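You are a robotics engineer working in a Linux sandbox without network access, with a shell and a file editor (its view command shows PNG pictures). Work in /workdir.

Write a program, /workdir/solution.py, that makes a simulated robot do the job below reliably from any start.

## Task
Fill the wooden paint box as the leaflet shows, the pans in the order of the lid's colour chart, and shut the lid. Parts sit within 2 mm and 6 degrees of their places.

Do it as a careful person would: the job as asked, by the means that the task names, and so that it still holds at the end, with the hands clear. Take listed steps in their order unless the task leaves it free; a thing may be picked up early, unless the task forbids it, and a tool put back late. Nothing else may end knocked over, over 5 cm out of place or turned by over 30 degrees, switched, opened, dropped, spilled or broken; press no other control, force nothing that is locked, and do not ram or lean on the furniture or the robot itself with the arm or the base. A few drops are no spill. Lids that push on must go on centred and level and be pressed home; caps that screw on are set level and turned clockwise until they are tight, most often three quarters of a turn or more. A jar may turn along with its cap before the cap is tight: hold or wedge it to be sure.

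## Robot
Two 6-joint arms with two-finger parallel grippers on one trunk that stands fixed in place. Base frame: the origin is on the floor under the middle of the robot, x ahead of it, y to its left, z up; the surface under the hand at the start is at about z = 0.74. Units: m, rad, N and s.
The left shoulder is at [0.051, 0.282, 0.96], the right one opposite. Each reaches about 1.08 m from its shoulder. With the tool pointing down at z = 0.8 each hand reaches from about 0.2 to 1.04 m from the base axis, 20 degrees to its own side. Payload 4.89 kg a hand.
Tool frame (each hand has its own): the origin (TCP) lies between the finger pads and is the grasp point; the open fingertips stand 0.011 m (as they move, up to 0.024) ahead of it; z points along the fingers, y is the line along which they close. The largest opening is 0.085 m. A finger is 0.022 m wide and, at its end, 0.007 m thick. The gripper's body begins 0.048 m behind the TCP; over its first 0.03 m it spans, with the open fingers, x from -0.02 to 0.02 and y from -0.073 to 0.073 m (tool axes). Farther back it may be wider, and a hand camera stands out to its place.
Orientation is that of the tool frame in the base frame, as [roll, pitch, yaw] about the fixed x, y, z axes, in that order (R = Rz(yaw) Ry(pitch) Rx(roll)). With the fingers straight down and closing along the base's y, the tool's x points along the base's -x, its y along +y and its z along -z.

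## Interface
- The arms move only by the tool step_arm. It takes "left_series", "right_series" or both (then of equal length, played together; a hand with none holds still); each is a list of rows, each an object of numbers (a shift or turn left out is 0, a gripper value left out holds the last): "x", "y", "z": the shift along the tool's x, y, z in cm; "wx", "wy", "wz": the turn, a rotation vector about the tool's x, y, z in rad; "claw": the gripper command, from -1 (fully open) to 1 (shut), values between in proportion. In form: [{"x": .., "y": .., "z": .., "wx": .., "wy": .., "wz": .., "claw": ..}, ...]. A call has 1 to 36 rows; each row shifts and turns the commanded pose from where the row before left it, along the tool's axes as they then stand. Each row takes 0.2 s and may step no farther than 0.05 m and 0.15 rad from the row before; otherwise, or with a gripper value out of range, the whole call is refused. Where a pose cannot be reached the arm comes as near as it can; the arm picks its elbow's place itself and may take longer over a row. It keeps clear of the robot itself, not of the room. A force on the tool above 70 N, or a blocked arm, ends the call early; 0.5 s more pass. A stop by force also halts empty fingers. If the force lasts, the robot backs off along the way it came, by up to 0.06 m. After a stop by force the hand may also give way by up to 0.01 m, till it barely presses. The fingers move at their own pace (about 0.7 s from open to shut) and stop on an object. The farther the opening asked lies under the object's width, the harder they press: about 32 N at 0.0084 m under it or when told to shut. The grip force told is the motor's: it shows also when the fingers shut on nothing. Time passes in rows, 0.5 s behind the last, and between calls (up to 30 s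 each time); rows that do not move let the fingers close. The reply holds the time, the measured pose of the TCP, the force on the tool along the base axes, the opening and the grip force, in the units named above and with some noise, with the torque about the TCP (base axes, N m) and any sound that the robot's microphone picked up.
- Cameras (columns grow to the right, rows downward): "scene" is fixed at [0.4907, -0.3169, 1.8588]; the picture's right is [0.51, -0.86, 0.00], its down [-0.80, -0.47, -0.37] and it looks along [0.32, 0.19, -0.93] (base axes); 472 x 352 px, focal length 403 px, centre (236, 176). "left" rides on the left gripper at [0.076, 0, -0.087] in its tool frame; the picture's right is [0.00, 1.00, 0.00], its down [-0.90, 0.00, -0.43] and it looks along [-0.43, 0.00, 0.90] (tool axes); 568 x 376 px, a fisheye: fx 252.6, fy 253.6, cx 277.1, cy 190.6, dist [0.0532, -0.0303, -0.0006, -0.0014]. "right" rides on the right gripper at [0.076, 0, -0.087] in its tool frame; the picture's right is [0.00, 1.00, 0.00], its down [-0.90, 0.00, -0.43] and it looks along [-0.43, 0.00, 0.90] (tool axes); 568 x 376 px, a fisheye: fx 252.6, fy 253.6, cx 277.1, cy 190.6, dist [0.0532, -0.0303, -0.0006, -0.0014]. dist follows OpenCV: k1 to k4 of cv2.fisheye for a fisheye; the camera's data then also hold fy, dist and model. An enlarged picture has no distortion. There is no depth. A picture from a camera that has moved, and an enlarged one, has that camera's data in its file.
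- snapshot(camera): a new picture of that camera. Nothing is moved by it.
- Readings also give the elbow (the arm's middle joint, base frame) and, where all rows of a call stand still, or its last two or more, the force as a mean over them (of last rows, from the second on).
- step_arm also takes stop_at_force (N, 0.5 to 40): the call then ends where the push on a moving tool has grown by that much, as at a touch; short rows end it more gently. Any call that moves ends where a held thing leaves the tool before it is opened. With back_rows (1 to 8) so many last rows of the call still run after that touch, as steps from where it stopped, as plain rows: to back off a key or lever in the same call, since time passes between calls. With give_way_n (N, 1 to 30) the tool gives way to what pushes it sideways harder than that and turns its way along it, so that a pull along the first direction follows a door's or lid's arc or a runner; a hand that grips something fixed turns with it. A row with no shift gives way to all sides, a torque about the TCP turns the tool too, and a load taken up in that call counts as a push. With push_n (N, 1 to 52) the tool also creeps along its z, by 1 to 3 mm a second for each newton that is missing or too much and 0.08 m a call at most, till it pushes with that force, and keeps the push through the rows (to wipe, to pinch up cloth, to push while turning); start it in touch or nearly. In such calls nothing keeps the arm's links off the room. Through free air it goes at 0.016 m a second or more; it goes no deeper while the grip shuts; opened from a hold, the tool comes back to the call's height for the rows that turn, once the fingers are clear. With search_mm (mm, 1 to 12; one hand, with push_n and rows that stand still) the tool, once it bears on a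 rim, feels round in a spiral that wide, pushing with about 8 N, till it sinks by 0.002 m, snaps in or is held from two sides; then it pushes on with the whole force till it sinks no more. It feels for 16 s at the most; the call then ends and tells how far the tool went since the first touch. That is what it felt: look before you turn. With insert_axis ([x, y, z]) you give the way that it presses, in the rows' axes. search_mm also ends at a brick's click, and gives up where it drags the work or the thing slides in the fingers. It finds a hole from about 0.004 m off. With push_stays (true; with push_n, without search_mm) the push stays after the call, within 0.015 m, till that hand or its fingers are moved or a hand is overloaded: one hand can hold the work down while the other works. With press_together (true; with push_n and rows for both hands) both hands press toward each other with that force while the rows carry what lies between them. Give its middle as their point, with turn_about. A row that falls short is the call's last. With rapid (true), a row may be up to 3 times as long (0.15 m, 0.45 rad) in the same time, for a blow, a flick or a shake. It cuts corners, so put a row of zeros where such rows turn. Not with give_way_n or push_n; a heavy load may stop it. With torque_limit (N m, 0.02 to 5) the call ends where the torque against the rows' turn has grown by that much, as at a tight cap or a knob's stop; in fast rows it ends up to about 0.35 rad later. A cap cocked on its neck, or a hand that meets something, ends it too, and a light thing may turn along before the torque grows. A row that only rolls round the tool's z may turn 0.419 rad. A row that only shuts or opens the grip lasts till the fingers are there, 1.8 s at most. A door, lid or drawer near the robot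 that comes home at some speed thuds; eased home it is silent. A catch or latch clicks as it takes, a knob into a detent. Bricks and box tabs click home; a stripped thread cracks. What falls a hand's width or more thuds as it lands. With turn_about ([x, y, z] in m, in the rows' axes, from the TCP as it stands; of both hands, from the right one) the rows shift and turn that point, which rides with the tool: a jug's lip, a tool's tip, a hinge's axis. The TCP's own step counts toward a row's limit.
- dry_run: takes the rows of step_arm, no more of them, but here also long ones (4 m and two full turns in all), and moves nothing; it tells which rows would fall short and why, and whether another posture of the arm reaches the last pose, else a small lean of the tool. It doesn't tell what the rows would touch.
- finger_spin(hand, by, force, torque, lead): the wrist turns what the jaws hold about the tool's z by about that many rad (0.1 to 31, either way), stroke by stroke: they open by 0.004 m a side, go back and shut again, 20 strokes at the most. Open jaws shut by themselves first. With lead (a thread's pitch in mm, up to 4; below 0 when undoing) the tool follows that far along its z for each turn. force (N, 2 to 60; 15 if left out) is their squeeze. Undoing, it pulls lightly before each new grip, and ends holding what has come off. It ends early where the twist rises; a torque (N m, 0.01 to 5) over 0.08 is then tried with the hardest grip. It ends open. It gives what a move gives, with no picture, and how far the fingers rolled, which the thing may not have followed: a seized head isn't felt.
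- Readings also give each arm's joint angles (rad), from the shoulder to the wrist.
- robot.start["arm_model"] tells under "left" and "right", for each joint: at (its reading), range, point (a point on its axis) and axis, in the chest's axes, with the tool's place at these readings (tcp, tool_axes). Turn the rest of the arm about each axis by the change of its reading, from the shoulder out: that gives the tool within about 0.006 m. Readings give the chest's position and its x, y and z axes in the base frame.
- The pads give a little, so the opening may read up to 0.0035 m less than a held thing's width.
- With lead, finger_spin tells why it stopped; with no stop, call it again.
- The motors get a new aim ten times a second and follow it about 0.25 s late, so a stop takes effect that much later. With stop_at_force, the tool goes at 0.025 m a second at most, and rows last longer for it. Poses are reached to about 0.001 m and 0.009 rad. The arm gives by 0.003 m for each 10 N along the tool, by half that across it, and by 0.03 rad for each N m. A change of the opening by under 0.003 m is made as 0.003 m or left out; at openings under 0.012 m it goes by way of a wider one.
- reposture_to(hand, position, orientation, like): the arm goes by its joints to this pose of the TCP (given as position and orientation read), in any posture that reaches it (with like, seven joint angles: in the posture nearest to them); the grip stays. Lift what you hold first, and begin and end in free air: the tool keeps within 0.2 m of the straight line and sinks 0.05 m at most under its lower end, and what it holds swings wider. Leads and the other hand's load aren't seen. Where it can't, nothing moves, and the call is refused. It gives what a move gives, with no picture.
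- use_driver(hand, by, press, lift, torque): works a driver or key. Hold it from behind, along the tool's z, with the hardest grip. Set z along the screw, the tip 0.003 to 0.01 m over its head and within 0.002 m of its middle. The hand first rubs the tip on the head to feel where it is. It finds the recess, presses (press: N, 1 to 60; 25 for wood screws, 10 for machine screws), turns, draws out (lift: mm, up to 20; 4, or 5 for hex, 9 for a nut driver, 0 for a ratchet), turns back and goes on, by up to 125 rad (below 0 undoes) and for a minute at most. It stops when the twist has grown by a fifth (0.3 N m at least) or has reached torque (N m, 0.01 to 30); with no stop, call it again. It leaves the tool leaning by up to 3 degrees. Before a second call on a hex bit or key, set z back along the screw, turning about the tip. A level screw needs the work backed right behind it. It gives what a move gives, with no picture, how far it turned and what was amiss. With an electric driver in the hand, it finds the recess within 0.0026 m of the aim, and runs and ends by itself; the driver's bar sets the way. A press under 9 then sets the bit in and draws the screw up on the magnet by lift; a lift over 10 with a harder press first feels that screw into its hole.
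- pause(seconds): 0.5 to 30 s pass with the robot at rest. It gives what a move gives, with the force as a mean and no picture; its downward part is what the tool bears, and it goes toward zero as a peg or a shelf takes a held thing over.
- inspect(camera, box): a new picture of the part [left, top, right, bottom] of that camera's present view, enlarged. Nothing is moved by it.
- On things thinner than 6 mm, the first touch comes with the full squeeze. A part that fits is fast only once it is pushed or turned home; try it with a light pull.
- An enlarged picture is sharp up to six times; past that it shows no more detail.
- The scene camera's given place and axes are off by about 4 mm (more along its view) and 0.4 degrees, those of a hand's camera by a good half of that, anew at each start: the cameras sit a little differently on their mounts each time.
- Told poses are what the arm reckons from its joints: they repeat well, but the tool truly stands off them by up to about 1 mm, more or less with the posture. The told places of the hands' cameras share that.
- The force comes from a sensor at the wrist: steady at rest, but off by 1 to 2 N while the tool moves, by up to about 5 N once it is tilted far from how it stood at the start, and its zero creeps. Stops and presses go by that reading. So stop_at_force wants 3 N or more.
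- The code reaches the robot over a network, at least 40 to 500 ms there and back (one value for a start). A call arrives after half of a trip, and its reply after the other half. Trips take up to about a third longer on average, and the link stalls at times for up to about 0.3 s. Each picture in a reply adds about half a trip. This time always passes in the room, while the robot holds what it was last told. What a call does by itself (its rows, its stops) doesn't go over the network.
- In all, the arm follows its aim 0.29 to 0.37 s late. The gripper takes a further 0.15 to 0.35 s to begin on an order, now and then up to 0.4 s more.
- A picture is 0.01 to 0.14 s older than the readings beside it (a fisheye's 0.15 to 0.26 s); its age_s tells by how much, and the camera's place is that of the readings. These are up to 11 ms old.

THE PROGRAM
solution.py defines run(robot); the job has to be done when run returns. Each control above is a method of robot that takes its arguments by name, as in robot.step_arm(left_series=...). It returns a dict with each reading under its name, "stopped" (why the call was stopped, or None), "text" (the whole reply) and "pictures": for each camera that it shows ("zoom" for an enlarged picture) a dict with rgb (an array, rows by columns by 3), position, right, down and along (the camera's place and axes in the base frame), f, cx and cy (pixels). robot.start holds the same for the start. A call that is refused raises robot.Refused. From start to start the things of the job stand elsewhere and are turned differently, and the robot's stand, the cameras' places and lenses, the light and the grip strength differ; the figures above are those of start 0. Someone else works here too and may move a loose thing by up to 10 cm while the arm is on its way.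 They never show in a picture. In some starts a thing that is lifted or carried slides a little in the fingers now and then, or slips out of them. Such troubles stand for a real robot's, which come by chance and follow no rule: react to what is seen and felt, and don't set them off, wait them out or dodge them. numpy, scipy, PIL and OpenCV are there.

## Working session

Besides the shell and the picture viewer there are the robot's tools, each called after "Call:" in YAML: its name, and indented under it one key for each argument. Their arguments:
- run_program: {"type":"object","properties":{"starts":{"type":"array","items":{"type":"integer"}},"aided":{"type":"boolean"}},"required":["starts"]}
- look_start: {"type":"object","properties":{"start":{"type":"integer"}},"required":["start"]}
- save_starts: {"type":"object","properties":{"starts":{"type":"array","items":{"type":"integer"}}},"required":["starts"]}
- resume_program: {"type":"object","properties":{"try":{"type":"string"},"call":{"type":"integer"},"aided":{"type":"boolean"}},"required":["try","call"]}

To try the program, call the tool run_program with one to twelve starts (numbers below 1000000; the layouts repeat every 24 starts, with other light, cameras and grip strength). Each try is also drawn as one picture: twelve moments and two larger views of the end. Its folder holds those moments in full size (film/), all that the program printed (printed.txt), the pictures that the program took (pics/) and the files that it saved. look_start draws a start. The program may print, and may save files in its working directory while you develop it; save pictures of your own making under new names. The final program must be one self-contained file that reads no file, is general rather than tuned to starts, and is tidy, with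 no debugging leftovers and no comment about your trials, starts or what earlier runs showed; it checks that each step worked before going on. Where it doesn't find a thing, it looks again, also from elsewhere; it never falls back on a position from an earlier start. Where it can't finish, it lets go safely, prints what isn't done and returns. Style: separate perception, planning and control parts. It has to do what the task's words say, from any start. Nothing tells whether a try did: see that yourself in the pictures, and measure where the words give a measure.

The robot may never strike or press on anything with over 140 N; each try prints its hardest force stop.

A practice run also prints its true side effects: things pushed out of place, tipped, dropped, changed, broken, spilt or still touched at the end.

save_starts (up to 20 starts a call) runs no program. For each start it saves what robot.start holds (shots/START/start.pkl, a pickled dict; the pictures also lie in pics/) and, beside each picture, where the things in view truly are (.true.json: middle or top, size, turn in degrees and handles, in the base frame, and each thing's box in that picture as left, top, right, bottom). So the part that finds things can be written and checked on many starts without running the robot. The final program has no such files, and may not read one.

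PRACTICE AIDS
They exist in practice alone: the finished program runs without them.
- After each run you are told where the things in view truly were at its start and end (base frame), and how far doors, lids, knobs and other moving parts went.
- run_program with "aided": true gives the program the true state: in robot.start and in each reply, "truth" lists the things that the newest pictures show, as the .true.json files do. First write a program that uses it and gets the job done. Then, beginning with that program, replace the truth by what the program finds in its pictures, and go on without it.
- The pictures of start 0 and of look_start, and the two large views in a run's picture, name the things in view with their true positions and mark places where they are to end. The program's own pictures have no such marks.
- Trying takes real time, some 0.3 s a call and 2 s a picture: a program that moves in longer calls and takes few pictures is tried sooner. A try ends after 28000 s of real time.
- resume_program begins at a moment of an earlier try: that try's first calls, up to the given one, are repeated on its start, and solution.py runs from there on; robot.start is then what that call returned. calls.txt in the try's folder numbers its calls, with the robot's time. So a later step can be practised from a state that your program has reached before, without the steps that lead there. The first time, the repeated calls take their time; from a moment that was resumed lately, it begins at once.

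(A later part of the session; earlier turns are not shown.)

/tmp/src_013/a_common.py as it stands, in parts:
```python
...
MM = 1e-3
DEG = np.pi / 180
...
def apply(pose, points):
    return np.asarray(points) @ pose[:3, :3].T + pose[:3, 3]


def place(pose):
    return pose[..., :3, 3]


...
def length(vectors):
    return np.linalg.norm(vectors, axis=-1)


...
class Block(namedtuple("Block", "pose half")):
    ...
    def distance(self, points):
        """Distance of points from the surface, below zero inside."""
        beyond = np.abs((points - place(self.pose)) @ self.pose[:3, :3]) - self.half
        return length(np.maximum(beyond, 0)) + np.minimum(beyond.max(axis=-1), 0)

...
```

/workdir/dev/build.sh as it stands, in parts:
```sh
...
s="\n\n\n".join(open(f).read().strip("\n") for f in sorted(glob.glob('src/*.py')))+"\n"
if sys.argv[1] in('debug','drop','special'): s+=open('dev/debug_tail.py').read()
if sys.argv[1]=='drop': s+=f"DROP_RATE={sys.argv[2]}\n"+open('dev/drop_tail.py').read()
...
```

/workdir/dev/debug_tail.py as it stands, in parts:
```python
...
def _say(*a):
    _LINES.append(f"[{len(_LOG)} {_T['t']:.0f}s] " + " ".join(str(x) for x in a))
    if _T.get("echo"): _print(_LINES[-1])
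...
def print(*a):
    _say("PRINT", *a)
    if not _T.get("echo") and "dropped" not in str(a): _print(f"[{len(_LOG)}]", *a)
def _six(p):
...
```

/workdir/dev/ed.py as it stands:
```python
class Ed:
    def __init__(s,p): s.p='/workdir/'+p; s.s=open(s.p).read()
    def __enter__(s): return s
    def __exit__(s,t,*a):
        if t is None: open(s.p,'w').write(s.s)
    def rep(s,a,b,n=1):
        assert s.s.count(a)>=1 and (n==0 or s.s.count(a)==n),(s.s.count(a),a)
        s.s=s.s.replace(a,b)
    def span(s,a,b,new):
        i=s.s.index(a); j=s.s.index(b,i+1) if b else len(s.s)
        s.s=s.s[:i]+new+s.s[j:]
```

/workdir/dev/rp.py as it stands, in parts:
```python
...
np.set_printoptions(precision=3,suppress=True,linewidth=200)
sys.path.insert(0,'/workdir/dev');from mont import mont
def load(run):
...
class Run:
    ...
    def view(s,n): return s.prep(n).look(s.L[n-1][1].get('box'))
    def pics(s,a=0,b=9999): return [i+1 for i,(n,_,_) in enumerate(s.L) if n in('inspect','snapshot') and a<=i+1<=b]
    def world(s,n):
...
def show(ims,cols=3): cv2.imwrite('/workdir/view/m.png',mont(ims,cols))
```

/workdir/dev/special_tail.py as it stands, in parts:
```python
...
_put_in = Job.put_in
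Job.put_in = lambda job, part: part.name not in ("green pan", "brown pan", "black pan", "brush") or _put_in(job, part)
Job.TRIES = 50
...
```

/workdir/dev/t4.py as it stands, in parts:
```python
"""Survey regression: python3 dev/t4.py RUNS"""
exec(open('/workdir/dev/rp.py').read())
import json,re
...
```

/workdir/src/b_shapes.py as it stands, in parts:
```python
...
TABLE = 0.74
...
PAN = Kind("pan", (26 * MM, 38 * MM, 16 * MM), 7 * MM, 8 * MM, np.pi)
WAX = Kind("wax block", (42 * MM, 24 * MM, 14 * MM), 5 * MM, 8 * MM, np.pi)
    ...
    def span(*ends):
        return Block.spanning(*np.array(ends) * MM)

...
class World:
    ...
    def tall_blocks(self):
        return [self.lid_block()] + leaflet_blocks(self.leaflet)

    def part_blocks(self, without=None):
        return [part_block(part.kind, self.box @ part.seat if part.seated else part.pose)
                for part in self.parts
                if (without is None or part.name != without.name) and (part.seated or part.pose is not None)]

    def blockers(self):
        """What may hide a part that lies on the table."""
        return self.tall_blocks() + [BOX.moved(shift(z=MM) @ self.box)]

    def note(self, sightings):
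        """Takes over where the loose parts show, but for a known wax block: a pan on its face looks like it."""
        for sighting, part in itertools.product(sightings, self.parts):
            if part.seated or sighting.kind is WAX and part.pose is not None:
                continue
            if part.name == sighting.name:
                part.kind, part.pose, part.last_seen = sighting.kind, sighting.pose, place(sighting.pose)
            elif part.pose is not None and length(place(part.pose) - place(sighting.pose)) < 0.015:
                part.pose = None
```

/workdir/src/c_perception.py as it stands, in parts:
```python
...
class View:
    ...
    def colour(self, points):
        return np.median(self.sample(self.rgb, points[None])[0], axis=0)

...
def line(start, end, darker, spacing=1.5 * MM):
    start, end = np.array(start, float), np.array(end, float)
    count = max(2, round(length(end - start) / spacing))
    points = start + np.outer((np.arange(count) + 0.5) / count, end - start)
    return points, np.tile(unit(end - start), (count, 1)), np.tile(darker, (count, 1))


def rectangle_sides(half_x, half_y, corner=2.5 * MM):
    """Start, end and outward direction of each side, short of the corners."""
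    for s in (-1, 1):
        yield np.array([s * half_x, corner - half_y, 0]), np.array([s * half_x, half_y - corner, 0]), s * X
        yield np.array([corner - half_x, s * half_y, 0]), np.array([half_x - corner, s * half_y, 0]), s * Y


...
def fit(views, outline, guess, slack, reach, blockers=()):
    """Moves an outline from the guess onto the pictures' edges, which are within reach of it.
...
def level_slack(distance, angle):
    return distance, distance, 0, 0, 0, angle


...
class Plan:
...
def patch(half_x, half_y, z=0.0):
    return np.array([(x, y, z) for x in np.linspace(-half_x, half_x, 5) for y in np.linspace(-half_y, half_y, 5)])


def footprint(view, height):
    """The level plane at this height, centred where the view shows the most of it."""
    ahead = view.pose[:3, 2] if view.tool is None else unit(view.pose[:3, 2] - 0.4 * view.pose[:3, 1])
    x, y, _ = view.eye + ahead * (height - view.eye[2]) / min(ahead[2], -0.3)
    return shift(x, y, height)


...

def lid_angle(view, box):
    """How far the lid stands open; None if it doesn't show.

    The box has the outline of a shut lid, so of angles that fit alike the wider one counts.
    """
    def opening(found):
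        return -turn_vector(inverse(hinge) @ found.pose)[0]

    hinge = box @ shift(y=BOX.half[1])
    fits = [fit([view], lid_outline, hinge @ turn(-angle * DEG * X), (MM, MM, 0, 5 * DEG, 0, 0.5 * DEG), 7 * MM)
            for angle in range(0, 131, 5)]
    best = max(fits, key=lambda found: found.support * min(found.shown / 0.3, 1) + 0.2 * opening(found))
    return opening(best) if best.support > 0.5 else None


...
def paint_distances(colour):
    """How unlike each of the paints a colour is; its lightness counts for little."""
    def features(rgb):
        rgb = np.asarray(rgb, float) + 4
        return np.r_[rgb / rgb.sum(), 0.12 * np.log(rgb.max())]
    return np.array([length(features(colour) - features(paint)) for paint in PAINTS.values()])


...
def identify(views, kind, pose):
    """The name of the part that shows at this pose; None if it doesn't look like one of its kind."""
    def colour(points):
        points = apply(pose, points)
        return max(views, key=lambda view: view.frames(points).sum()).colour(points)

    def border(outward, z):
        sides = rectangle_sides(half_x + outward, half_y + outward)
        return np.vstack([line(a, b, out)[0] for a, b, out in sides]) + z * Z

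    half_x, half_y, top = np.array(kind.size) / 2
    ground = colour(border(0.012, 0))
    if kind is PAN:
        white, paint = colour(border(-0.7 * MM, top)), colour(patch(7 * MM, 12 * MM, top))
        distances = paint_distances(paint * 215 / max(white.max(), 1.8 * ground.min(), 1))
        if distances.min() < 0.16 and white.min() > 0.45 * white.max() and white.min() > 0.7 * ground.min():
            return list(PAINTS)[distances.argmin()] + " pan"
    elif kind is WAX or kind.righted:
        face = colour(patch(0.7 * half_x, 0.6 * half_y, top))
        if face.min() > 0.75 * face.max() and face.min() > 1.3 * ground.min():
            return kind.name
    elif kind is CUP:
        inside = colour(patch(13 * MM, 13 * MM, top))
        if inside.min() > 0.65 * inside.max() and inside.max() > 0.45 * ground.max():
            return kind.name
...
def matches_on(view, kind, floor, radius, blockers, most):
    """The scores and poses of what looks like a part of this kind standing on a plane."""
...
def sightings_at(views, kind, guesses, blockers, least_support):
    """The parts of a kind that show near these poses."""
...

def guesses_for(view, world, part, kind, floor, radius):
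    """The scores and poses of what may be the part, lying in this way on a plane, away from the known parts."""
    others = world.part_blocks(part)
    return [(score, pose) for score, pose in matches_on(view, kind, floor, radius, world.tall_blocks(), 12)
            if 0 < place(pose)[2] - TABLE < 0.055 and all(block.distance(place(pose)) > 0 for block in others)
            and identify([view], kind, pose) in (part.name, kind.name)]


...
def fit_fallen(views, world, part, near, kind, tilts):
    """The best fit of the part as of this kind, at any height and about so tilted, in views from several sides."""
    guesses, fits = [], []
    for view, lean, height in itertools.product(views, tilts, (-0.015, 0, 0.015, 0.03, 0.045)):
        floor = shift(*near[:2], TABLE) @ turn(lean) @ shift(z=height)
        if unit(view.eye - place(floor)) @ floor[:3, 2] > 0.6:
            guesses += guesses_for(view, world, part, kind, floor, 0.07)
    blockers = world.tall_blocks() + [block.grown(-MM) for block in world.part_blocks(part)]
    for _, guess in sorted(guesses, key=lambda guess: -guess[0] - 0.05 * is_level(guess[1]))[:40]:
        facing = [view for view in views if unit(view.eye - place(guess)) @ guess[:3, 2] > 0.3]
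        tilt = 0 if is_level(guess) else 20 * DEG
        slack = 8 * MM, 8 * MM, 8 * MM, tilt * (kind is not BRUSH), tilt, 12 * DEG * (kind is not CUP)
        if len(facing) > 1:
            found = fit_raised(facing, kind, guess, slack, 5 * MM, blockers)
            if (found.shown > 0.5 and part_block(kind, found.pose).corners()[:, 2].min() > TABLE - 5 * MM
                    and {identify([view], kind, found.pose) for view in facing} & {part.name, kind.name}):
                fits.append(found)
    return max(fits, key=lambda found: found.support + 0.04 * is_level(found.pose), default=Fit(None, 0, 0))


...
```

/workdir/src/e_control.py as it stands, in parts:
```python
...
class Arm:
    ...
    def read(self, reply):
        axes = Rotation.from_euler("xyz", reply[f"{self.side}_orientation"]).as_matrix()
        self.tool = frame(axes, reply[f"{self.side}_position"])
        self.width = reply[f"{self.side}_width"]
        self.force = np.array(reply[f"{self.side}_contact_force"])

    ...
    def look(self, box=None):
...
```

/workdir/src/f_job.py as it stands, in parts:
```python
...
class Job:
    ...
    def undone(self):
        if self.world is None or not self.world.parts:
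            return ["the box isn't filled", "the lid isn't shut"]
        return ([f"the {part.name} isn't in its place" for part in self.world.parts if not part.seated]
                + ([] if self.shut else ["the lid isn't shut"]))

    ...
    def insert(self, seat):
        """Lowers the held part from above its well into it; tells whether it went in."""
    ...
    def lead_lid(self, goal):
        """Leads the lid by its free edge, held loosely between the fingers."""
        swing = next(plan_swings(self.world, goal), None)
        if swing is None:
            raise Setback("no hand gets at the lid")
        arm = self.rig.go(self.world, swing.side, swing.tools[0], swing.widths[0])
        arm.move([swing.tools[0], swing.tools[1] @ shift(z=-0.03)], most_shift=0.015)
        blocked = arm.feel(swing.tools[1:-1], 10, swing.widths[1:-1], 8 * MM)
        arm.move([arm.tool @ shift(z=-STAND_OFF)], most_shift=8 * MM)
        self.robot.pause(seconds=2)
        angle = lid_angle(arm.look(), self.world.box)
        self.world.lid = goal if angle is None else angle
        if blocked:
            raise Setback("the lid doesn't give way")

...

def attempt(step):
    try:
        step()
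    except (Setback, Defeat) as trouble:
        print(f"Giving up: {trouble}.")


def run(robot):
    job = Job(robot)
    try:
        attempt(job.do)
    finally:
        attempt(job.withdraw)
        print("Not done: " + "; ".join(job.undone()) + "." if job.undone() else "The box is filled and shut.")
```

View /workdir/view/m.png

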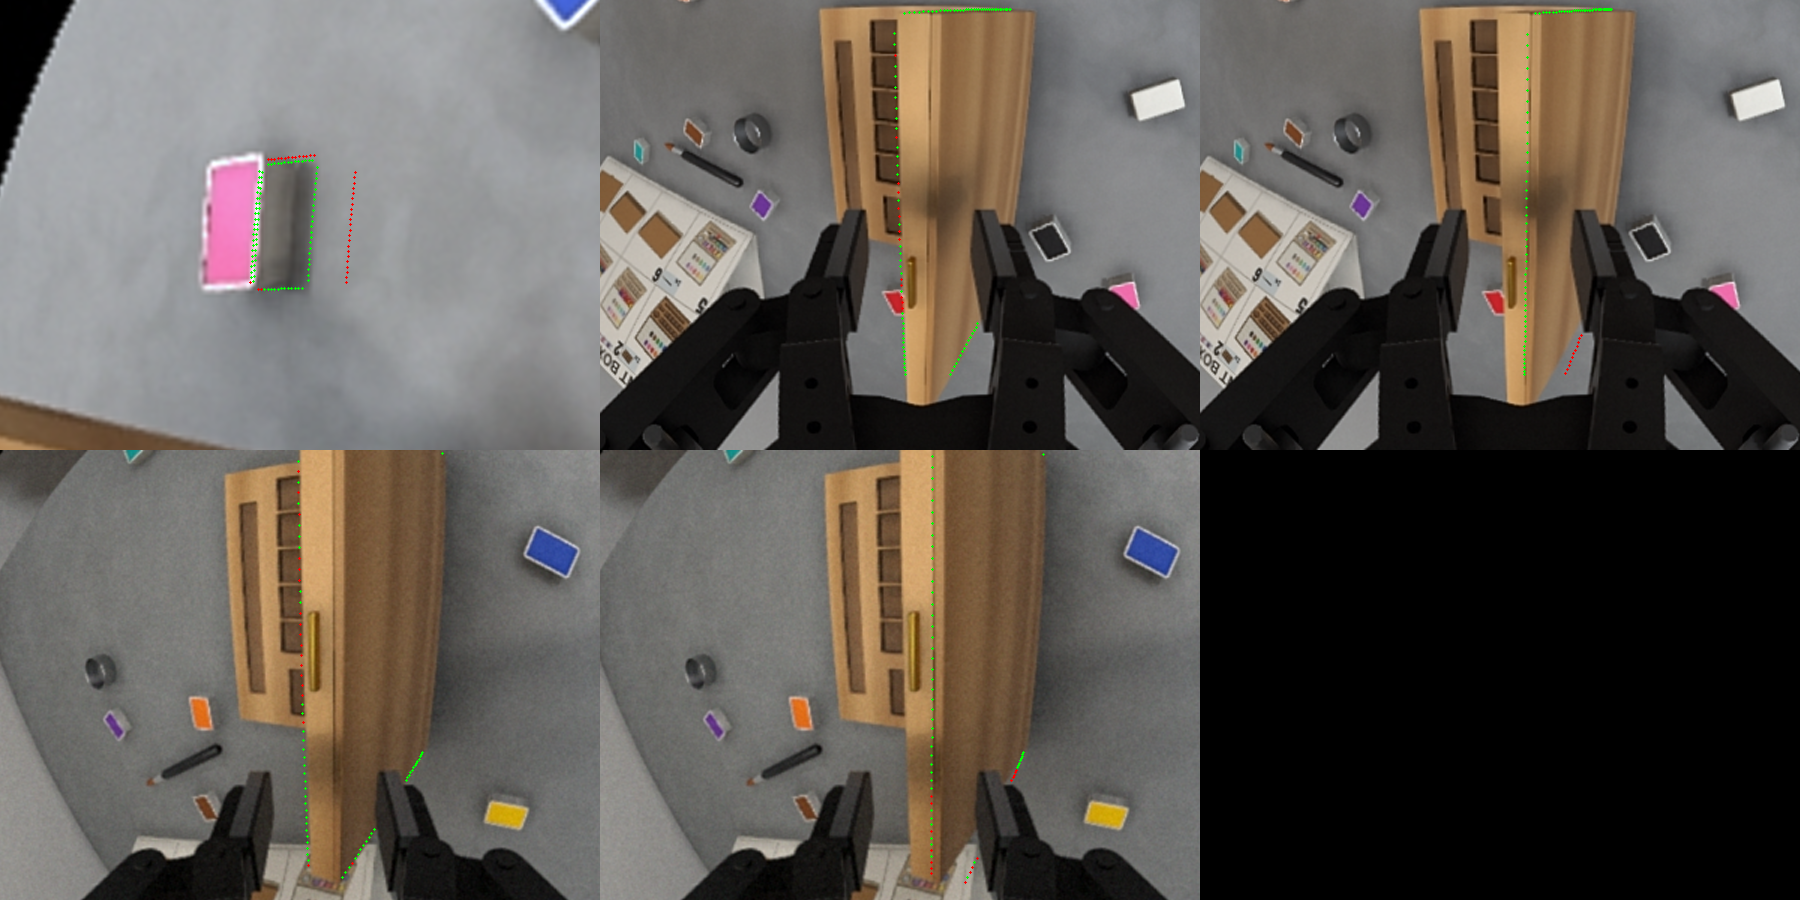

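```bash
cd /workdir && export OMP_NUM_THREADS=1 OPENBLAS_NUM_THREADS=1 && cat dev/t4.py; cat > /tmp/e.py <<'E'
import sys; sys.path.insert(0,'/workdir/dev')
from ed import Ed
with Ed('src/c_perception.py') as e:
    e.rep('''def lid_angle(view, box):
    """How far the lid stands open; None if it doesn't show.

    The box has the outline of a shut lid, so of angles that fit alike the wider one counts.
''','''def lid_angle(view, box, expected):
    """How far the lid stands open; None if it doesn't show.

    The box has the outline of a shut lid, so of angles that fit alike the wider one counts.
    The expected angle tells the lid's edge from the seam that runs close beside it.
''')
    e.rep('''    return opening(best) if best.support > 0.5 else None
''','''    alike = [opening(found) for found in fits
             if abs(opening(found) - opening(best)) < 6 * DEG and found.support > max(best.support - 0.15, 0.5)]
    return min(alike, key=lambda angle: abs(angle - expected), default=None)
''')
    e.rep('''def guesses_for(view, world, part, kind, floor, radius):
    """The scores and poses of what may be the part, lying in this way on a plane, away from the known parts."""
    others = world.part_blocks(part)
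    return [(score, pose) for score, pose in matches_on(view, kind, floor, radius, world.tall_blocks(), 12)
            if 0 < place(pose)[2] - TABLE < 0.055 and all(block.distance(place(pose)) > 0 for block in others)
            and identify([view], kind, pose) in (part.name, kind.name)]
''','''def may_be(view, world, part, kind, pose):
    """Tells whether what shows at this pose may be the part, lying in this way, and is no other known part."""
    return (0 < place(pose)[2] - TABLE < 0.055
            and all(block.distance(place(pose)) > 3 * MM for block in world.part_blocks(part))
            and identify([view], kind, pose) in (part.name, kind.name))


def guesses_for(view, world, part, kind, floor, radius):
    """The scores and poses of what may be the part, lying in this way on a plane."""
    return [(score, pose) for score, pose in matches_on(view, kind, floor, radius, world.tall_blocks(), 12)
            if may_be(view, world, part, kind, pose)]
''')
    e.rep('''                    and {identify([view], kind, found.pose) for view in facing} & {part.name, kind.name}):''',
          '''                    and any(may_be(view, world, part, kind, found.pose) for view in facing)):''')
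with Ed('src/f_job.py') as e:
    e.rep("lid_angle(arm.look(), self.world.box)","lid_angle(arm.look(), self.world.box, self.world.lid if blocked else goal)")
with Ed('src/b_shapes.py') as e:
    e.span('''    def note(self, sightings):''',None,'''    def note(self, sightings):
        """Takes over where the loose parts show, unless a sighting is likely a mistake.

        A part is never moved far from where it is known to be, and a pan on its face looks like the wax block.
        """
        loose = {part.name: part for part in self.parts if not part.seated}
        for sighting in sightings:
            part, spot = loose.get(sighting.name), place(sighting.pose)
            if part is None or part.pose is not None and (part.kind is WAX or length(place(part.pose) - spot) > 0.11):
                continue
            for other in loose.values():
                if other.pose is not None and length(place(other.pose) - spot) < 0.015:
                    other.pose = None
            part.kind, part.pose, part.last_seen = sighting.kind, sighting.pose, spot
''')
E
python3 /tmp/e.py
cat > /tmp/a.py <<'E'
exec(open('/workdir/dev/rp.py').read())
import re
for name in sys.argv[1:]:
    R=Run(name);W=R.world(31);out=[]
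    for k in R.pics(0,30):
        if R.L[k-1][0]!='snapshot': continue
        v=R.view(k);floor, radius, blockers = footprint(v, TABLE), min(0.3, 1.1 * (v.eye[2] - TABLE)), W.blockers()
        for s in sightings_at([v],PAN,[p for sc,p in matches_on(v,PAN,floor,radius,blockers,14) if sc>.79],blockers,.45):
            if s.name!='black pan': continue
            col=lambda P:v.colour(apply(s.pose,P))
            g=col(np.vstack([line(a,b,o)[0] for a,b,o in rectangle_sides(.025,.031)])).max();p=col(patch(7*MM,12*MM,8*MM)).max()
            rims=sorted(col(line(a,b,o)[0]+8*MM*Z).min()/g for a,b,o in rectangle_sides(12.3*MM,18.3*MM))
            f=fit([v],pan_outline,s.pose,level_slack(4*MM,8*DEG),2.5*MM,blockers)
            out.append(f"   {place(s.pose)[:2].round(2)} q{s.quality:.0f} sup{f.support:.2f} p/g {p/g:.2f} rims {np.round(rims,1)}")
    print(name);print("\n".join(out))
E
(python3 /tmp/a.py 018_start13 018_start39 018_start41 018_start42 > /tmp/o1 2>&1 &
python3 /tmp/a.py 018_start44 018_start21 018_start46 018_start23 > /tmp/o2 2>&1; wait); cat /tmp/o1 /tmp/o2
```

```text
"""Survey regression: python3 dev/t4.py RUNS"""
exec(open('/workdir/dev/rp.py').read())
import json,re
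def truth(n):
    T={}
    for f in glob.glob(f'/workdir/shots/{n%24}/pics/*.true.json'):
        for t in json.load(open(f))['things']:
            nm=t['name'].replace('large ','').replace('steel ','').replace('white ','').replace('travel ','')
            if 'centre' in t: T[nm]=np.array(t['centre'])
    return T
if __name__=='__main__':
  for run in sys.argv[1:]:
    run=os.path.basename(run)
    R=Run(run);W=R.world(30);T=truth(int(run.split('start')[1]))
    first=[View(p,camera_pose(p),white_balance(p)) for p in R.f.start['pictures'].values()]
    V=[R.view(n) for n in R.pics(1,31) if R.L[n-1][0]=='snapshot'][:12]
    W.leaflet=find_leaflet(first+V)
    S=[s for v in V for s in find_parts(v,W)]
    ok=lambda s:s.name not in T or length(place(s.pose)-T[s.name])<.008
    D=distinct(S);names=[p.name for p in W.parts]
    cnt={n:sum(s.name==n and ok(s) for s in S) for n in names}
    good={n:max([s.quality for s in S if s.name==n and ok(s)],default=1) for n in names}
    bad=sorted([(round(s.quality/good[s.name],2),s.name,[k for k in T if length(place(s.pose)-T[k])<.02]) for s in S if not ok(s)],reverse=True)
    print(run,'MISS',[n for n in names if not any(s.name==n and ok(s) for s in D)],'counts',list(cnt.values()),'false',len(bad),[(float(a),b,c) for a,b,c in bad[:3]])
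018_start13
   [0.55 0.14] q263 sup0.81 p/g 0.37 rims [1.  1.1 1.2 1.2]
   [0.55 0.14] q396 sup0.97 p/g 0.38 rims [0.9 1.2 1.2 1.3]
018_start39
   [0.75 0.04] q268 sup0.90 p/g 0.25 rims [0.7 0.8 1.2 1.3]
   [0.75 0.04] q370 sup0.99 p/g 0.22 rims [0.7 0.7 1.2 1.3]
   [ 0.95 -0.34] q163 sup0.62 p/g 0.84 rims [0.6 0.7 0.9 1. ]
018_start41
   [0.61 0.04] q356 sup0.99 p/g 0.35 rims [1.  1.1 1.3 1.3]
   [0.6  0.04] q295 sup0.90 p/g 0.32 rims [0.8 1.1 1.2 1.3]
   [0.61 0.04] q308 sup0.85 p/g 0.39 rims [1.1 1.2 1.3 1.3]
   [ 0.99 -0.33] q72 sup0.45 p/g 0.84 rims [0.5 0.6 0.8 0.9]
   [ 0.98 -0.33] q147 sup0.60 p/g 0.77 rims [0.5 0.6 0.8 0.9]
   [0.61 0.04] q333 sup0.93 p/g 0.46 rims [0.9 1.1 1.1 1.3]
   [0.61 0.04] q187 sup0.71 p/g 0.38 rims [0.9 0.9 1.2 1.2]
018_start42
   [0.92 0.24] q211 sup0.74 p/g 0.30 rims [0.6 1.1 1.2 1.3]
   [0.92 0.24] q239 sup0.75 p/g 0.33 rims [1.  1.2 1.3 1.4]
018_start44
   [ 0.62 -0.12] q402 sup1.00 p/g 0.32 rims [1.2 1.3 1.3 1.4]
   [ 0.62 -0.12] q270 sup0.83 p/g 0.34 rims [1.  1.  1.2 1.2]
   [ 0.62 -0.12] q241 sup0.82 p/g 0.39 rims [0.8 1.2 1.2 1.3]
   [ 0.62 -0.12] q216 sup0.75 p/g 0.46 rims [0.9 1.  1.2 1.3]
   [ 0.62 -0.12] q288 sup0.83 p/g 0.39 rims [1.  1.3 1.4 1.4]
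018_start21
   [0.7  0.28] q360 sup0.96 p/g 0.34 rims [1.1 1.2 1.4 1.5]
   [0.7  0.28] q440 sup1.00 p/g 0.41 rims [1.4 1.4 1.5 1.5]
   [0.7  0.28] q277 sup0.84 p/g 0.41 rims [1.1 1.1 1.3 1.4]
   [0.7  0.28] q246 sup0.82 p/g 0.32 rims [0.9 1.1 1.3 1.3]
   [ 0.96 -0.18] q134 sup0.60 p/g 0.86 rims [0.6 0.7 0.8 1.1]
   [ 0.96 -0.19] q114 sup0.53 p/g 0.86 rims [0.6 0.7 0.8 1.2]
   [ 0.96 -0.19] q85 sup0.48 p/g 0.83 rims [0.4 0.6 0.9 1. ]
018_start46
   [0.8  0.13] q392 sup1.00 p/g 0.16 rims [1.4 1.5 1.5 1.6]
   [0.8  0.13] q416 sup1.00 p/g 0.23 rims [1.6 1.7 1.8 1.9]
018_start23
   [0.56 0.18] q269 sup0.81 p/g 0.40 rims [1.  1.1 1.3 1.3]
   [0.56 0.18] q310 sup0.84 p/g 0.42 rims [0.9 1.2 1.3 1.3]
   [ 1.21 -0.21] q84 sup0.44 p/g 0.30 rims [0.7 0.7 0.7 0.8]
```

```bash
cd /workdir && export OMP_NUM_THREADS=1 OPENBLAS_NUM_THREADS=1 && cat > /tmp/e.py <<'E'
import sys; sys.path.insert(0,'/workdir/dev')
from ed import Ed
with Ed('src/c_perception.py') as e:
    e.rep('''        distances = paint_distances(paint * 215 / max(white.max(), 1.8 * ground.min(), 1))
        if distances.min() < 0.16 and white.min() > 0.45 * white.max() and white.min() > 0.7 * ground.min():
''','''        paint *= 215 / max(white.max(), 1.8 * ground.min(), 1)
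        distances, grey = paint_distances(paint), paint.max() > 72 and paint.min() > 0.75 * paint.max()
        if distances.min() < 0.16 and not grey and white.min() > max(0.45 * white.max(), 0.7 * ground.min()):
''')
E
python3 /tmp/e.py
(python3 dev/t4.py runs/018_* runs/010_* > /tmp/o1 2>&1 &
python3 dev/t4.py runs/012_* runs/011_start[01] runs/013_start8 runs/013_start16 > /tmp/o2 2>&1; wait); cat /tmp/o1 /tmp/o2 | cut -c1-220
```

```text
018_start13 MISS [] counts [np.int64(4), np.int64(5), np.int64(3), np.int64(4), np.int64(3), np.int64(1), np.int64(3), np.int64(4), np.int64(4), np.int64(2), np.int64(5), np.int64(3), np.int64(4)] false 1 [(0.72, 'water 
018_start21 MISS [] counts [np.int64(4), np.int64(4), np.int64(4), np.int64(5), np.int64(4), np.int64(4), np.int64(2), np.int64(2), np.int64(6), np.int64(4), np.int64(2), np.int64(4), np.int64(3)] false 3 [(0.93, 'wax bl
018_start23 MISS ['blue pan'] counts [np.int64(2), np.int64(7), np.int64(4), np.int64(3), np.int64(3), 0, np.int64(6), np.int64(5), np.int64(6), np.int64(2), np.int64(5), np.int64(3), np.int64(6)] false 1 [(0.6, 'water c
018_start39 MISS [] counts [np.int64(2), np.int64(3), np.int64(4), np.int64(2), np.int64(4), np.int64(6), np.int64(2), np.int64(3), np.int64(4), np.int64(2), np.int64(3), np.int64(3), np.int64(5)] false 2 [(0.6, 'water c
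018_start41 MISS [] counts [np.int64(4), np.int64(4), np.int64(2), np.int64(6), np.int64(3), np.int64(5), np.int64(3), np.int64(3), np.int64(6), np.int64(5), np.int64(3), np.int64(6), np.int64(4)] false 4 [(0.71, 'water 
018_start42 MISS [] counts [np.int64(4), np.int64(4), np.int64(2), np.int64(2), np.int64(3), np.int64(2), np.int64(2), np.int64(4), np.int64(5), np.int64(2), np.int64(1), np.int64(4), np.int64(4)] false 3 [(0.63, 'water 
018_start44 MISS [] counts [np.int64(3), np.int64(6), np.int64(4), np.int64(4), np.int64(4), np.int64(5), np.int64(3), np.int64(4), np.int64(4), np.int64(5), np.int64(4), np.int64(5), np.int64(5)] false 6 [(0.7, 'water c
018_start46 MISS [] counts [np.int64(4), np.int64(6), np.int64(2), np.int64(1), np.int64(4), np.int64(3), np.int64(2), np.int64(3), np.int64(4), np.int64(2), np.int64(7), np.int64(3), np.int64(5)] false 1 [(0.76, 'water 
010_start2 MISS [] counts [np.int64(3), np.int64(4), np.int64(4), np.int64(6), np.int64(2), np.int64(4), np.int64(5), np.int64(4), np.int64(2), np.int64(4), np.int64(2), np.int64(3), np.int64(5)] false 0 []
010_start5 MISS [] counts [np.int64(4), np.int64(6), np.int64(2), np.int64(4), np.int64(4), np.int64(4), np.int64(4), np.int64(4), np.int64(5), np.int64(2), np.int64(2), np.int64(5), np.int64(1)] false 3 [(0.7, 'water cu
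010_start6 MISS [] counts [np.int64(4), np.int64(3), np.int64(6), np.int64(4), np.int64(4), np.int64(7), np.int64(3), np.int64(6), np.int64(2), np.int64(3), np.int64(2), np.int64(1), np.int64(3)] false 0 []
010_start9 MISS [] counts [np.int64(2), np.int64(3), np.int64(4), np.int64(3), np.int64(5), np.int64(4), np.int64(5), np.int64(3), np.int64(3), np.int64(2), np.int64(4), np.int64(4), np.int64(4)] false 1 [(0.23, 'black p
012_start10 MISS ['blue pan'] counts [np.int64(3), np.int64(5), np.int64(4), np.int64(4), np.int64(5), 0, np.int64(2), np.int64(4), np.int64(3), np.int64(4), np.int64(2), np.int64(4), np.int64(7)] false 3 [(0.76, 'water 
012_start11 MISS ['teal pan', 'brown pan'] counts [np.int64(2), np.int64(2), np.int64(4), np.int64(4), np.int64(3), np.int64(7), 0, np.int64(4), 0, np.int64(6), np.int64(3), np.int64(4), np.int64(5)] false 2 [(0.7, 'wate
012_start12 MISS ['red pan'] counts [np.int64(4), np.int64(6), 0, np.int64(5), np.int64(2), np.int64(4), np.int64(2), np.int64(3), np.int64(6), np.int64(3), np.int64(4), np.int64(3), np.int64(4)] false 2 [(0.64, 'water c
012_start14 MISS [] counts [np.int64(2), np.int64(6), np.int64(5), np.int64(2), np.int64(2), np.int64(2), np.int64(3), np.int64(5), np.int64(5), np.int64(5), np.int64(2), np.int64(2), np.int64(4)] false 2 [(0.59, 'water 
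012_start19 MISS ['teal pan'] counts [np.int64(4), np.int64(3), np.int64(6), np.int64(4), np.int64(4), np.int64(4), 0, np.int64(2), np.int64(4), np.int64(4), np.int64(3), np.int64(7), np.int64(1)] false 3 [(0.65, 'water 
012_start3 MISS [] counts [np.int64(1), np.int64(4), np.int64(2), np.int64(3), np.int64(3), np.int64(2), np.int64(4), np.int64(1), np.int64(5), np.int64(2), np.int64(2), np.int64(6), np.int64(4)] false 1 [(0.67, 'water c
012_start4 MISS [] counts [np.int64(2), np.int64(4), np.int64(2), np.int64(6), np.int64(4), np.int64(4), np.int64(2), np.int64(2), np.int64(5), np.int64(4), np.int64(5), np.int64(3), np.int64(3)] false 2 [(0.69, 'water c
012_start7 MISS [] counts [np.int64(3), np.int64(5), np.int64(2), np.int64(2), np.int64(4), np.int64(3), np.int64(6), np.int64(6), np.int64(5), np.int64(1), np.int64(6), np.int64(4), np.int64(2)] false 3 [(0.66, 'water c
011_start0 MISS [] counts [np.int64(2), np.int64(6), np.int64(4), np.int64(6), np.int64(5), np.int64(3), np.int64(6), np.int64(4), np.int64(3), np.int64(2), np.int64(4), np.int64(4), np.int64(5)] false 1 [(0.69, 'water c
011_start1 MISS [] counts [np.int64(6), np.int64(4), np.int64(1), np.int64(3), np.int64(4), np.int64(6), np.int64(3), np.int64(3), np.int64(3), np.int64(4), np.int64(6), np.int64(4), np.int64(4)] false 2 [(0.73, 'water c
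013_start8 MISS [] counts [np.int64(2), np.int64(3), np.int64(3), np.int64(3), np.int64(4), np.int64(3), np.int64(4), np.int64(3), np.int64(4), np.int64(3), np.int64(5), np.int64(5), np.int64(3)] false 3 [(0.92, 'wax blo
013_start16 MISS [] counts [np.int64(3), np.int64(3), np.int64(2), np.int64(6), np.int64(6), np.int64(3), np.int64(5), np.int64(4), np.int64(3), np.int64(2), np.int64(4), np.int64(3), np.int64(6)] false 3 [(0.65, 'water 
```

```bash
cd /workdir && cat /tmp/o1 /tmp/o2 | sed 's/counts.*false/false/' | cut -c1-200
```

```text
018_start13 MISS [] false 1 [(0.72, 'water cup', ['water cup'])]
018_start21 MISS [] false 3 [(0.93, 'wax block', ['water cup']), (0.66, 'water cup', ['water cup']), (0.6, 'water cup', ['water cup'])]
018_start23 MISS ['blue pan'] false 1 [(0.6, 'water cup', [])]
018_start39 MISS [] false 2 [(0.6, 'water cup', ['water cup']), (0.56, 'water cup', ['water cup'])]
018_start41 MISS [] false 4 [(0.71, 'water cup', []), (0.68, 'water cup', []), (0.61, 'water cup', ['water cup'])]
018_start42 MISS [] false 3 [(0.63, 'water cup', ['water cup']), (0.57, 'water cup', ['water cup']), (0.55, 'water cup', ['water cup'])]
018_start44 MISS [] false 6 [(0.7, 'water cup', []), (0.65, 'water cup', ['water cup']), (0.63, 'water cup', ['water cup'])]
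018_start46 MISS [] false 1 [(0.76, 'water cup', [])]
010_start2 MISS [] false 0 []
010_start5 MISS [] false 3 [(0.7, 'water cup', []), (0.66, 'water cup', []), (0.62, 'water cup', [])]
010_start6 MISS [] false 0 []
010_start9 MISS [] false 1 [(0.23, 'black pan', ['water cup'])]
012_start10 MISS ['blue pan'] false 3 [(0.76, 'water cup', []), (0.71, 'water cup', []), (0.7, 'water cup', ['water cup'])]
012_start11 MISS ['teal pan', 'brown pan'] false 2 [(0.7, 'water cup', []), (0.68, 'water cup', ['water cup'])]
012_start12 MISS ['red pan'] false 2 [(0.64, 'water cup', []), (0.32, 'black pan', [])]
012_start14 MISS [] false 2 [(0.59, 'water cup', []), (0.46, 'wax block', ['blue pan'])]
012_start19 MISS ['teal pan'] false 3 [(0.65, 'water cup', []), (0.59, 'water cup', ['water cup']), (0.54, 'water cup', [])]
012_start3 MISS [] false 1 [(0.67, 'water cup', [])]
012_start4 MISS [] false 2 [(0.69, 'water cup', []), (0.26, 'wax block', ['yellow pan'])]
012_start7 MISS [] false 3 [(0.66, 'water cup', ['water cup']), (0.65, 'water cup', ['water cup']), (0.34, 'black pan', [])]
011_start0 MISS [] false 1 [(0.69, 'water cup', ['water cup'])]
011_start1 MISS [] false 2 [(0.73, 'water cup', []), (0.58, 'water cup', ['water cup'])]
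013_start8 MISS [] false 3 [(0.92, 'wax block', ['water cup']), (0.74, 'water cup', ['water cup']), (0.57, 'water cup', [])]
013_start16 MISS [] false 3 [(0.65, 'water cup', []), (0.53, 'brush', ['brush']), (0.45, 'wax block', ['water cup'])]
```

```bash
cd /workdir && export OMP_NUM_THREADS=1 OPENBLAS_NUM_THREADS=1 && cat > /tmp/e.py <<'E'
import sys; sys.path.insert(0,'/workdir/dev')
from ed import Ed
with Ed('src/f_job.py') as e:
    e.span("def attempt(step):",None,'''def run(robot):
    """Does the job. Whatever ends it, the hands let go and come clear, and what isn't done is told."""
    job = Job(robot)
    for step in (job.do, job.withdraw):
        try:
            step()
        except Exception as trouble:
            print(f"Giving up: {trouble} ({type(trouble).__name__}).")
    print("Not done: " + "; ".join(job.undone()) + "." if job.undone() else "The box is filled and shut.")
''')
with Ed('dev/debug_tail.py') as e:
    e.rep('''    _say("PRINT", *a)
''','''    if "Giving up" in str(a) and "abort" not in str(a): a = (*a, _tb.format_exc()[-700:])
    _say("PRINT", *a)
''')
E
python3 /tmp/e.py; cat dev/t5.py; for r in 018_start23 018_start21 018_start44; do echo $r; grep "STOP\|wiggle\|fit_seated" runs/$r/trace.txt | cut -c1-170 | head -24; grep fit_box runs/$r/trace.txt | awk '{print $1,$NF}' | tr '\n' ' '; echo; done
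```

```text
"""Insertion statistics: python3 dev/t5.py RUNS"""
import pickle,sys,re,numpy as np
from scipy.spatial.transform import Rotation
np.set_printoptions(precision=1,suppress=True,linewidth=200)
def pose(r,h):
    T=np.eye(4);T[:3,:3]=Rotation.from_euler('xyz',r[h+'_orientation']).as_matrix();T[:3,3]=r[h+'_position'];return T
for run in sys.argv[1:]:
    L=pickle.load(open(run+'/log.pkl','rb'));tr=[(int(l[1:].split()[0]),l.split('] ',1)[1]) for l in open(run+'/trace.txt').read().split('\n') if l.startswith('[')]
    last=L[0][2];print('==',run)
    for i,(n,k,r) in enumerate(L):
        if n=='step_arm':
            if k.get('stop_at_force')==8:
                h='left' if 'left_series' in k else 'right';T=pose(last,h);F0=np.array(last[h+'_contact_force'])
                for row in k[h+'_series']:
                    S=np.eye(4);S[:3,3]=[row.get(c,0)/100 for c in 'xyz'];S[:3,:3]=Rotation.from_rotvec([row.get('w'+c,0) for c in 'xyz']).as_matrix();T=T@S
                M=pose(r,h);y=T[:3,1];A=np.array([np.cross(y,[0,0,-1]),y,[0,0,1]])
                pk=[t for c,t in tr if c<=i and t.startswith('PICK')][-1].split()
                bx=[t for c,t in tr if c<=i and t.startswith('fit_box')][-1].split()[-1];bx2=([t for c,t in tr if c>i and t.startswith('fit_box')]+[bx])[0].split()[-1]
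                b1,b2=(np.array([float(v) for v in re.split('[,@]',b)[:3]]) for b in (bx,bx2))
                hd=[t for c,t in tr if c<=i and t.startswith('fit_held')][-1].split('(')[1].split()
                s=f"{pk[1][:4]} {h[0]} t{np.degrees(np.arcsin(-T[2,0])):3.0f} rise{b1[2]-762:4.1f} hz{hd[2]:>4} p{hd[5]:>4} err{A@(M-T)[:3,3]*1000} F{A@(r[h+'_contact_force']-F0)}"
                if 'search_mm' in L[i+1][1]: s+=f" WIG {A@((pose(L[i+1][2],h)-T)[:3,3]*1000-(b2-b1))}"
                print(s)
            last=r
018_start23
[53 126s] fit_seated yellow pan True sup 1.00 (0.1 -0.2 0.0 | 0.0 -0.0 0.7)
[64 152s] STOP row 9 (right hand): the force on the tool changed by as muc
[65 161s] STOP row 3 (right hand): it sank and bears again, or is held fro
[65 161s] wiggle_down the right tool went since the first touch: [-0.003, -0.0038, -0.0043] / stopped in row 3 (right hand): it sank and bears again, or is held from two 
[68 164s] fit_seated orange pan True sup 1.00 (-0.6 -0.5 0.0 | 0.0 -0.0 0.1)
[81 190s] fit_seated red pan True sup 1.00 (0.2 0.3 0.0 | -0.0 -0.0 -0.4)
[93 235s] wiggle_down the left tool went since the first touch: [-0.0031, -0.0008, 0.0]
[96 238s] fit_seated pink pan True sup 1.00 (-0.3 -0.1 0.0 | 0.0 -0.0 1.2)
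[106 260s] STOP row 8 (left hand): the force on the tool changed by as much
[107 266s] STOP row 3 (left hand): it sank and bears again, or is held from
[107 266s] wiggle_down the left tool went since the first touch: [-0.0015, -0.0016, 0.0001] / stopped in row 3 (left hand): it sank and bears again, or is held from two s
[110 269s] fit_seated purple pan True sup 1.00 (0.1 -0.3 0.0 | 0.0 -0.0 0.1)
[124 306s] fit_seated blue pan True sup 1.00 (-0.3 -0.1 0.0 | -0.0 0.0 -0.1)
[143 351s] fit_seated teal pan True sup 1.00 (-0.3 0.2 0.0 | 0.0 -0.0 0.5)
[157 379s] fit_seated green pan True sup 1.00 (0.1 -0.3 0.0 | -0.0 -0.0 0.1)
[171 410s] fit_seated brown pan True sup 1.00 (-0.5 -0.3 0.0 | 0.0 -0.0 0.1)
[184 435s] fit_seated black pan True sup 1.00 (0.3 0.2 0.0 | 0.0 -0.0 0.4)
[194 456s] STOP row 7 (left hand): the force on the tool changed by as much
[195 474s] wiggle_down the left tool went since the first touch: [-0.0038, -0.0022, 0.0001]
[198 478s] fit_seated wax block True sup 1.00 (-0.2 0.1 0.0 | 0.0 0.0 1.1)
[211 508s] fit_seated water cup True sup 0.83 (0.2 0.8 -0.0 | -0.0 -0.0 0.0)
[228 540s] fit_seated brush True sup 0.98 (0.8 0.0 0.0 | 0.0 0.0 -0.1)
[230 546s] fit_seated yellow pan True sup 0.95 (-0.4 0.2 -0.0 | -0.0 0.0 -0.1)
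[230 546s] fit_seated orange pan True sup 1.00 (-0.2 0.1 -0.0 | -0.0 -0.0 0.0)
[48 859.2,106.3,760.9@21.9 [53 859.3,106.5,761.1@21.9 [62 858.8,105.5,761.7@21.9 [68 856.8,102.8,761.5@22.1 [76 857.1,102.5,761.3@22.2 [81 856.9,102.7,761.3@22.2 [90 856.9,103.2,761.5@22.2 [96 854.9,102.9,761.0@23.7 [104 855.1,103.4,760.9@23.6 [110 854.2,102.5,761.0@23.8 [119 854.5,101.9,761.1@23.7 [124 854.3,102.1,761.3@23.7 [138 854.1,102.4,761.3@23.8 [143 854.2,102.3,761.2@23.8 [152 853.7,101.8,761.5@23.9 [157 853.4,101.9,761.9@24.0 [166 854.1,102.5,761.4@23.9 [171 854.4,102.6,760.9@23.9 [179 854.3,102.3,761.1@23.9 [184 854.3,102.5,761.2@23.9 [192 854.2,102.7,761.3@23.9 [198 850.4,100.6,761.3@24.0 [206 850.4,100.5,761.4@24.0 [211 850.1,100.6,761.4@24.0 [222 850.0,99.8,761.6@23.8 [228 850.1,100.0,761.4@23.9 [230 849.8,100.5,761.5@23.9 
018_start21
[43 103s] fit_seated yellow pan True sup 1.00 (-0.3 0.3 0.0 | 0.0 -0.0 0.0)
[56 135s] fit_seated orange pan True sup 1.00 (0.1 0.1 0.0 | 0.0 -0.0 0.3)
[70 168s] fit_seated red pan True sup 1.00 (0.3 0.1 0.0 | -0.0 0.0 -0.4)
[80 190s] STOP row 8 (left hand): the force on the tool changed by as much
[81 198s] STOP row 3 (left hand): it sank and bears again, or is held from
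[81 198s] wiggle_down the left tool went since the first touch: [-0.0045, -0.0003, -0.0044] / stopped in row 3 (left hand): it sank and bears again, or is held from two s
[84 202s] fit_seated pink pan True sup 1.00 (-0.4 -0.1 0.0 | -0.0 0.0 -0.0)
[95 232s] STOP row 9 (right hand): the force on the tool changed by as muc
[96 238s] STOP row 3 (right hand): it sank and bears again, or is held fro
[96 238s] wiggle_down the right tool went since the first touch: [-0.0016, -0.0009, 0.0001] / stopped in row 3 (right hand): it sank and bears again, or is held from two 
[99 242s] fit_seated purple pan True sup 1.00 (-0.2 0.6 0.0 | -0.0 -0.0 -0.2)
[107 265s] STOP row 13 (right hand): the force on the tool changed by as mu
[122 301s] fit_seated blue pan True sup 1.00 (-0.3 0.3 0.0 | 0.0 -0.0 -0.0)
[135 328s] fit_seated teal pan True sup 1.00 (0.5 0.1 0.0 | 0.0 -0.0 0.4)
[150 380s] STOP row 13 (left hand): the force on the tool changed by as muc
[172 444s] fit_seated green pan True sup 1.00 (-0.1 0.1 0.0 | 0.0 -0.0 0.0)
[185 469s] fit_seated brown pan True sup 1.00 (-0.4 0.1 0.0 | 0.0 -0.0 -0.1)
[196 499s] STOP row 8 (left hand): the force on the tool changed by as much
[197 517s] wiggle_down the left tool went since the first touch: [-0.004, 0.0011, 0.0]
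[200 521s] fit_seated black pan True sup 1.00 (0.2 0.2 0.0 | -0.0 0.0 1.1)
[212 560s] STOP row 3 (right hand): it sank and bears again, or is held fro
[212 560s] wiggle_down the right tool went since the first touch: [-0.0015, -0.0033, -0.0035] / stopped in row 3 (right hand): it sank and bears again, or is held from tw
[215 563s] fit_seated wax block True sup 1.00 (0.1 0.5 0.0 | -0.0 0.0 -0.0)
[228 600s] fit_seated water cup True sup 0.81 (0.9 0.1 -0.0 | -0.0 0.0 0.0)
[38 811.2,-53.0,762.2@87.0 [43 811.2,-52.9,762.1@87.1 [51 811.3,-52.8,762.3@87.0 [56 811.1,-52.8,762.4@87.0 [65 812.0,-51.8,762.6@87.1 [70 812.1,-52.1,762.6@87.1 [78 812.0,-52.0,762.5@87.1 [84 807.9,-51.1,762.2@88.0 [93 806.9,-52.2,761.8@87.9 [99 806.4,-52.5,761.7@87.9 [117 806.5,-52.9,761.9@87.7 [122 806.3,-52.6,761.8@87.8 [130 806.3,-52.6,762.2@87.6 [135 806.4,-52.7,762.4@87.6 [167 806.2,-52.7,762.4@87.6 [172 806.1,-52.8,762.1@87.6 [180 806.1,-52.7,761.8@87.8 [185 806.0,-52.3,762.0@87.8 [194 806.8,-52.0,762.6@87.9 [200 804.2,-51.0,762.5@88.5 [209 803.2,-51.9,762.4@88.5 [215 802.5,-54.3,762.3@88.3 [223 802.5,-54.6,762.3@88.3 [228 802.3,-54.4,762.2@88.3 [238 803.1,-54.2,762.1@88.3 [244 803.0,-54.5,762.1@88.3 [246 802.8,-54.1,762.3@88.2 
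018_start44
[43 85s] fit_seated yellow pan True sup 1.00 (-0.3 0.1 -0.0 | 0.0 -0.0 -0.0)
[57 115s] fit_seated orange pan True sup 1.00 (0.3 -0.4 0.0 | -0.0 0.0 -0.3)
[71 146s] fit_seated red pan True sup 1.00 (-0.4 0.3 -0.0 | 0.0 -0.0 -0.1)
[81 168s] STOP row 9 (left hand): the force on the tool changed by as much
[84 171s] fit_seated pink pan True sup 1.00 (-0.1 -0.0 0.0 | 0.0 -0.0 0.5)
[99 209s] STOP row 9 (right hand): the force on the tool changed by as muc
[100 222s] wiggle_down the right tool went since the first touch: [-0.0076, -0.0016, 0.0]
[103 226s] fit_seated purple pan True sup 1.00 (0.3 0.2 0.0 | -0.0 0.0 -0.2)
[117 255s] fit_seated blue pan True sup 1.00 (0.0 -0.0 -0.0 | 0.0 0.0 -0.5)
[131 282s] fit_seated teal pan True sup 1.00 (0.2 -0.0 0.0 | -0.0 0.0 -0.3)
[144 304s] fit_seated green pan True sup 1.00 (-0.2 -0.3 0.0 | -0.0 0.0 -0.3)
[154 323s] STOP row 8 (right hand): the force on the tool changed by as muc
[155 329s] STOP row 3 (right hand): it sank and bears again, or is held fro
[155 329s] wiggle_down the right tool went since the first touch: [-0.0004, -0.001, 0.0002] / stopped in row 3 (right hand): it sank and bears again, or is held from two 
[158 332s] fit_seated brown pan True sup 1.00 (0.4 -0.4 0.0 | 0.0 0.0 0.3)
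[171 355s] fit_seated black pan True sup 1.00 (0.1 0.1 0.0 | 0.0 0.0 -0.3)
[185 386s] fit_seated wax block True sup 1.00 (-0.5 0.1 0.0 | -0.0 0.0 0.3)
[199 414s] fit_seated water cup True sup 0.92 (0.2 0.1 0.0 | 0.0 -0.0 -0.0)
[215 439s] fit_seated brush True sup 0.87 (-0.5 -0.2 0.0 | -0.0 -0.0 0.1)
[217 442s] fit_seated yellow pan True sup 1.00 (-0.7 0.6 -0.0 | -0.0 -0.0 0.1)
[217 442s] fit_seated orange pan True sup 1.00 (-0.1 0.2 -0.0 | -0.0 -0.0 -0.1)
[217 442s] fit_seated red pan True sup 1.00 (-0.5 0.5 -0.0 | -0.0 -0.0 -0.0)
[217 442s] fit_seated pink pan True sup 1.00 (-0.3 0.0 -0.0 | -0.0 -0.0 0.3)
[217 442s] fit_seated purple pan True sup 1.00 (-0.1 0.3 -0.0 | -0.0 0.0 -0.2)
[38 809.3,-20.6,762.0@-90.2 [43 809.6,-20.7,762.0@-90.2 [52 810.0,-19.4,762.3@-90.2 [57 809.8,-19.5,762.5@-90.3 [66 809.7,-20.6,762.0@-90.2 [71 809.7,-20.8,762.1@-90.2 [79 809.8,-20.9,761.7@-90.1 [84 809.9,-21.0,761.6@-90.2 [97 810.3,-19.6,761.8@-90.3 [103 803.9,-19.8,761.9@-92.3 [112 803.0,-20.9,762.1@-92.2 [117 803.1,-21.1,761.7@-92.2 [126 803.7,-19.9,762.3@-92.1 [131 803.5,-19.9,762.4@-92.2 [139 803.7,-19.9,762.7@-92.2 [144 803.6,-20.0,762.7@-92.1 [152 803.9,-20.0,762.1@-92.5 [158 804.4,-20.1,762.3@-92.3 [166 804.4,-20.4,762.4@-92.2 [171 804.3,-20.3,762.4@-92.2 [180 803.8,-21.5,761.6@-92.2 [185 803.8,-21.7,761.5@-92.2 [194 804.6,-20.3,762.3@-92.2 [199 804.5,-20.4,762.5@-92.2 [209 804.4,-20.5,762.5@-92.2 [215 804.2,-20.5,762.5@-92.3 [217 805.2,-20.3,762.8@-92.2 
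```

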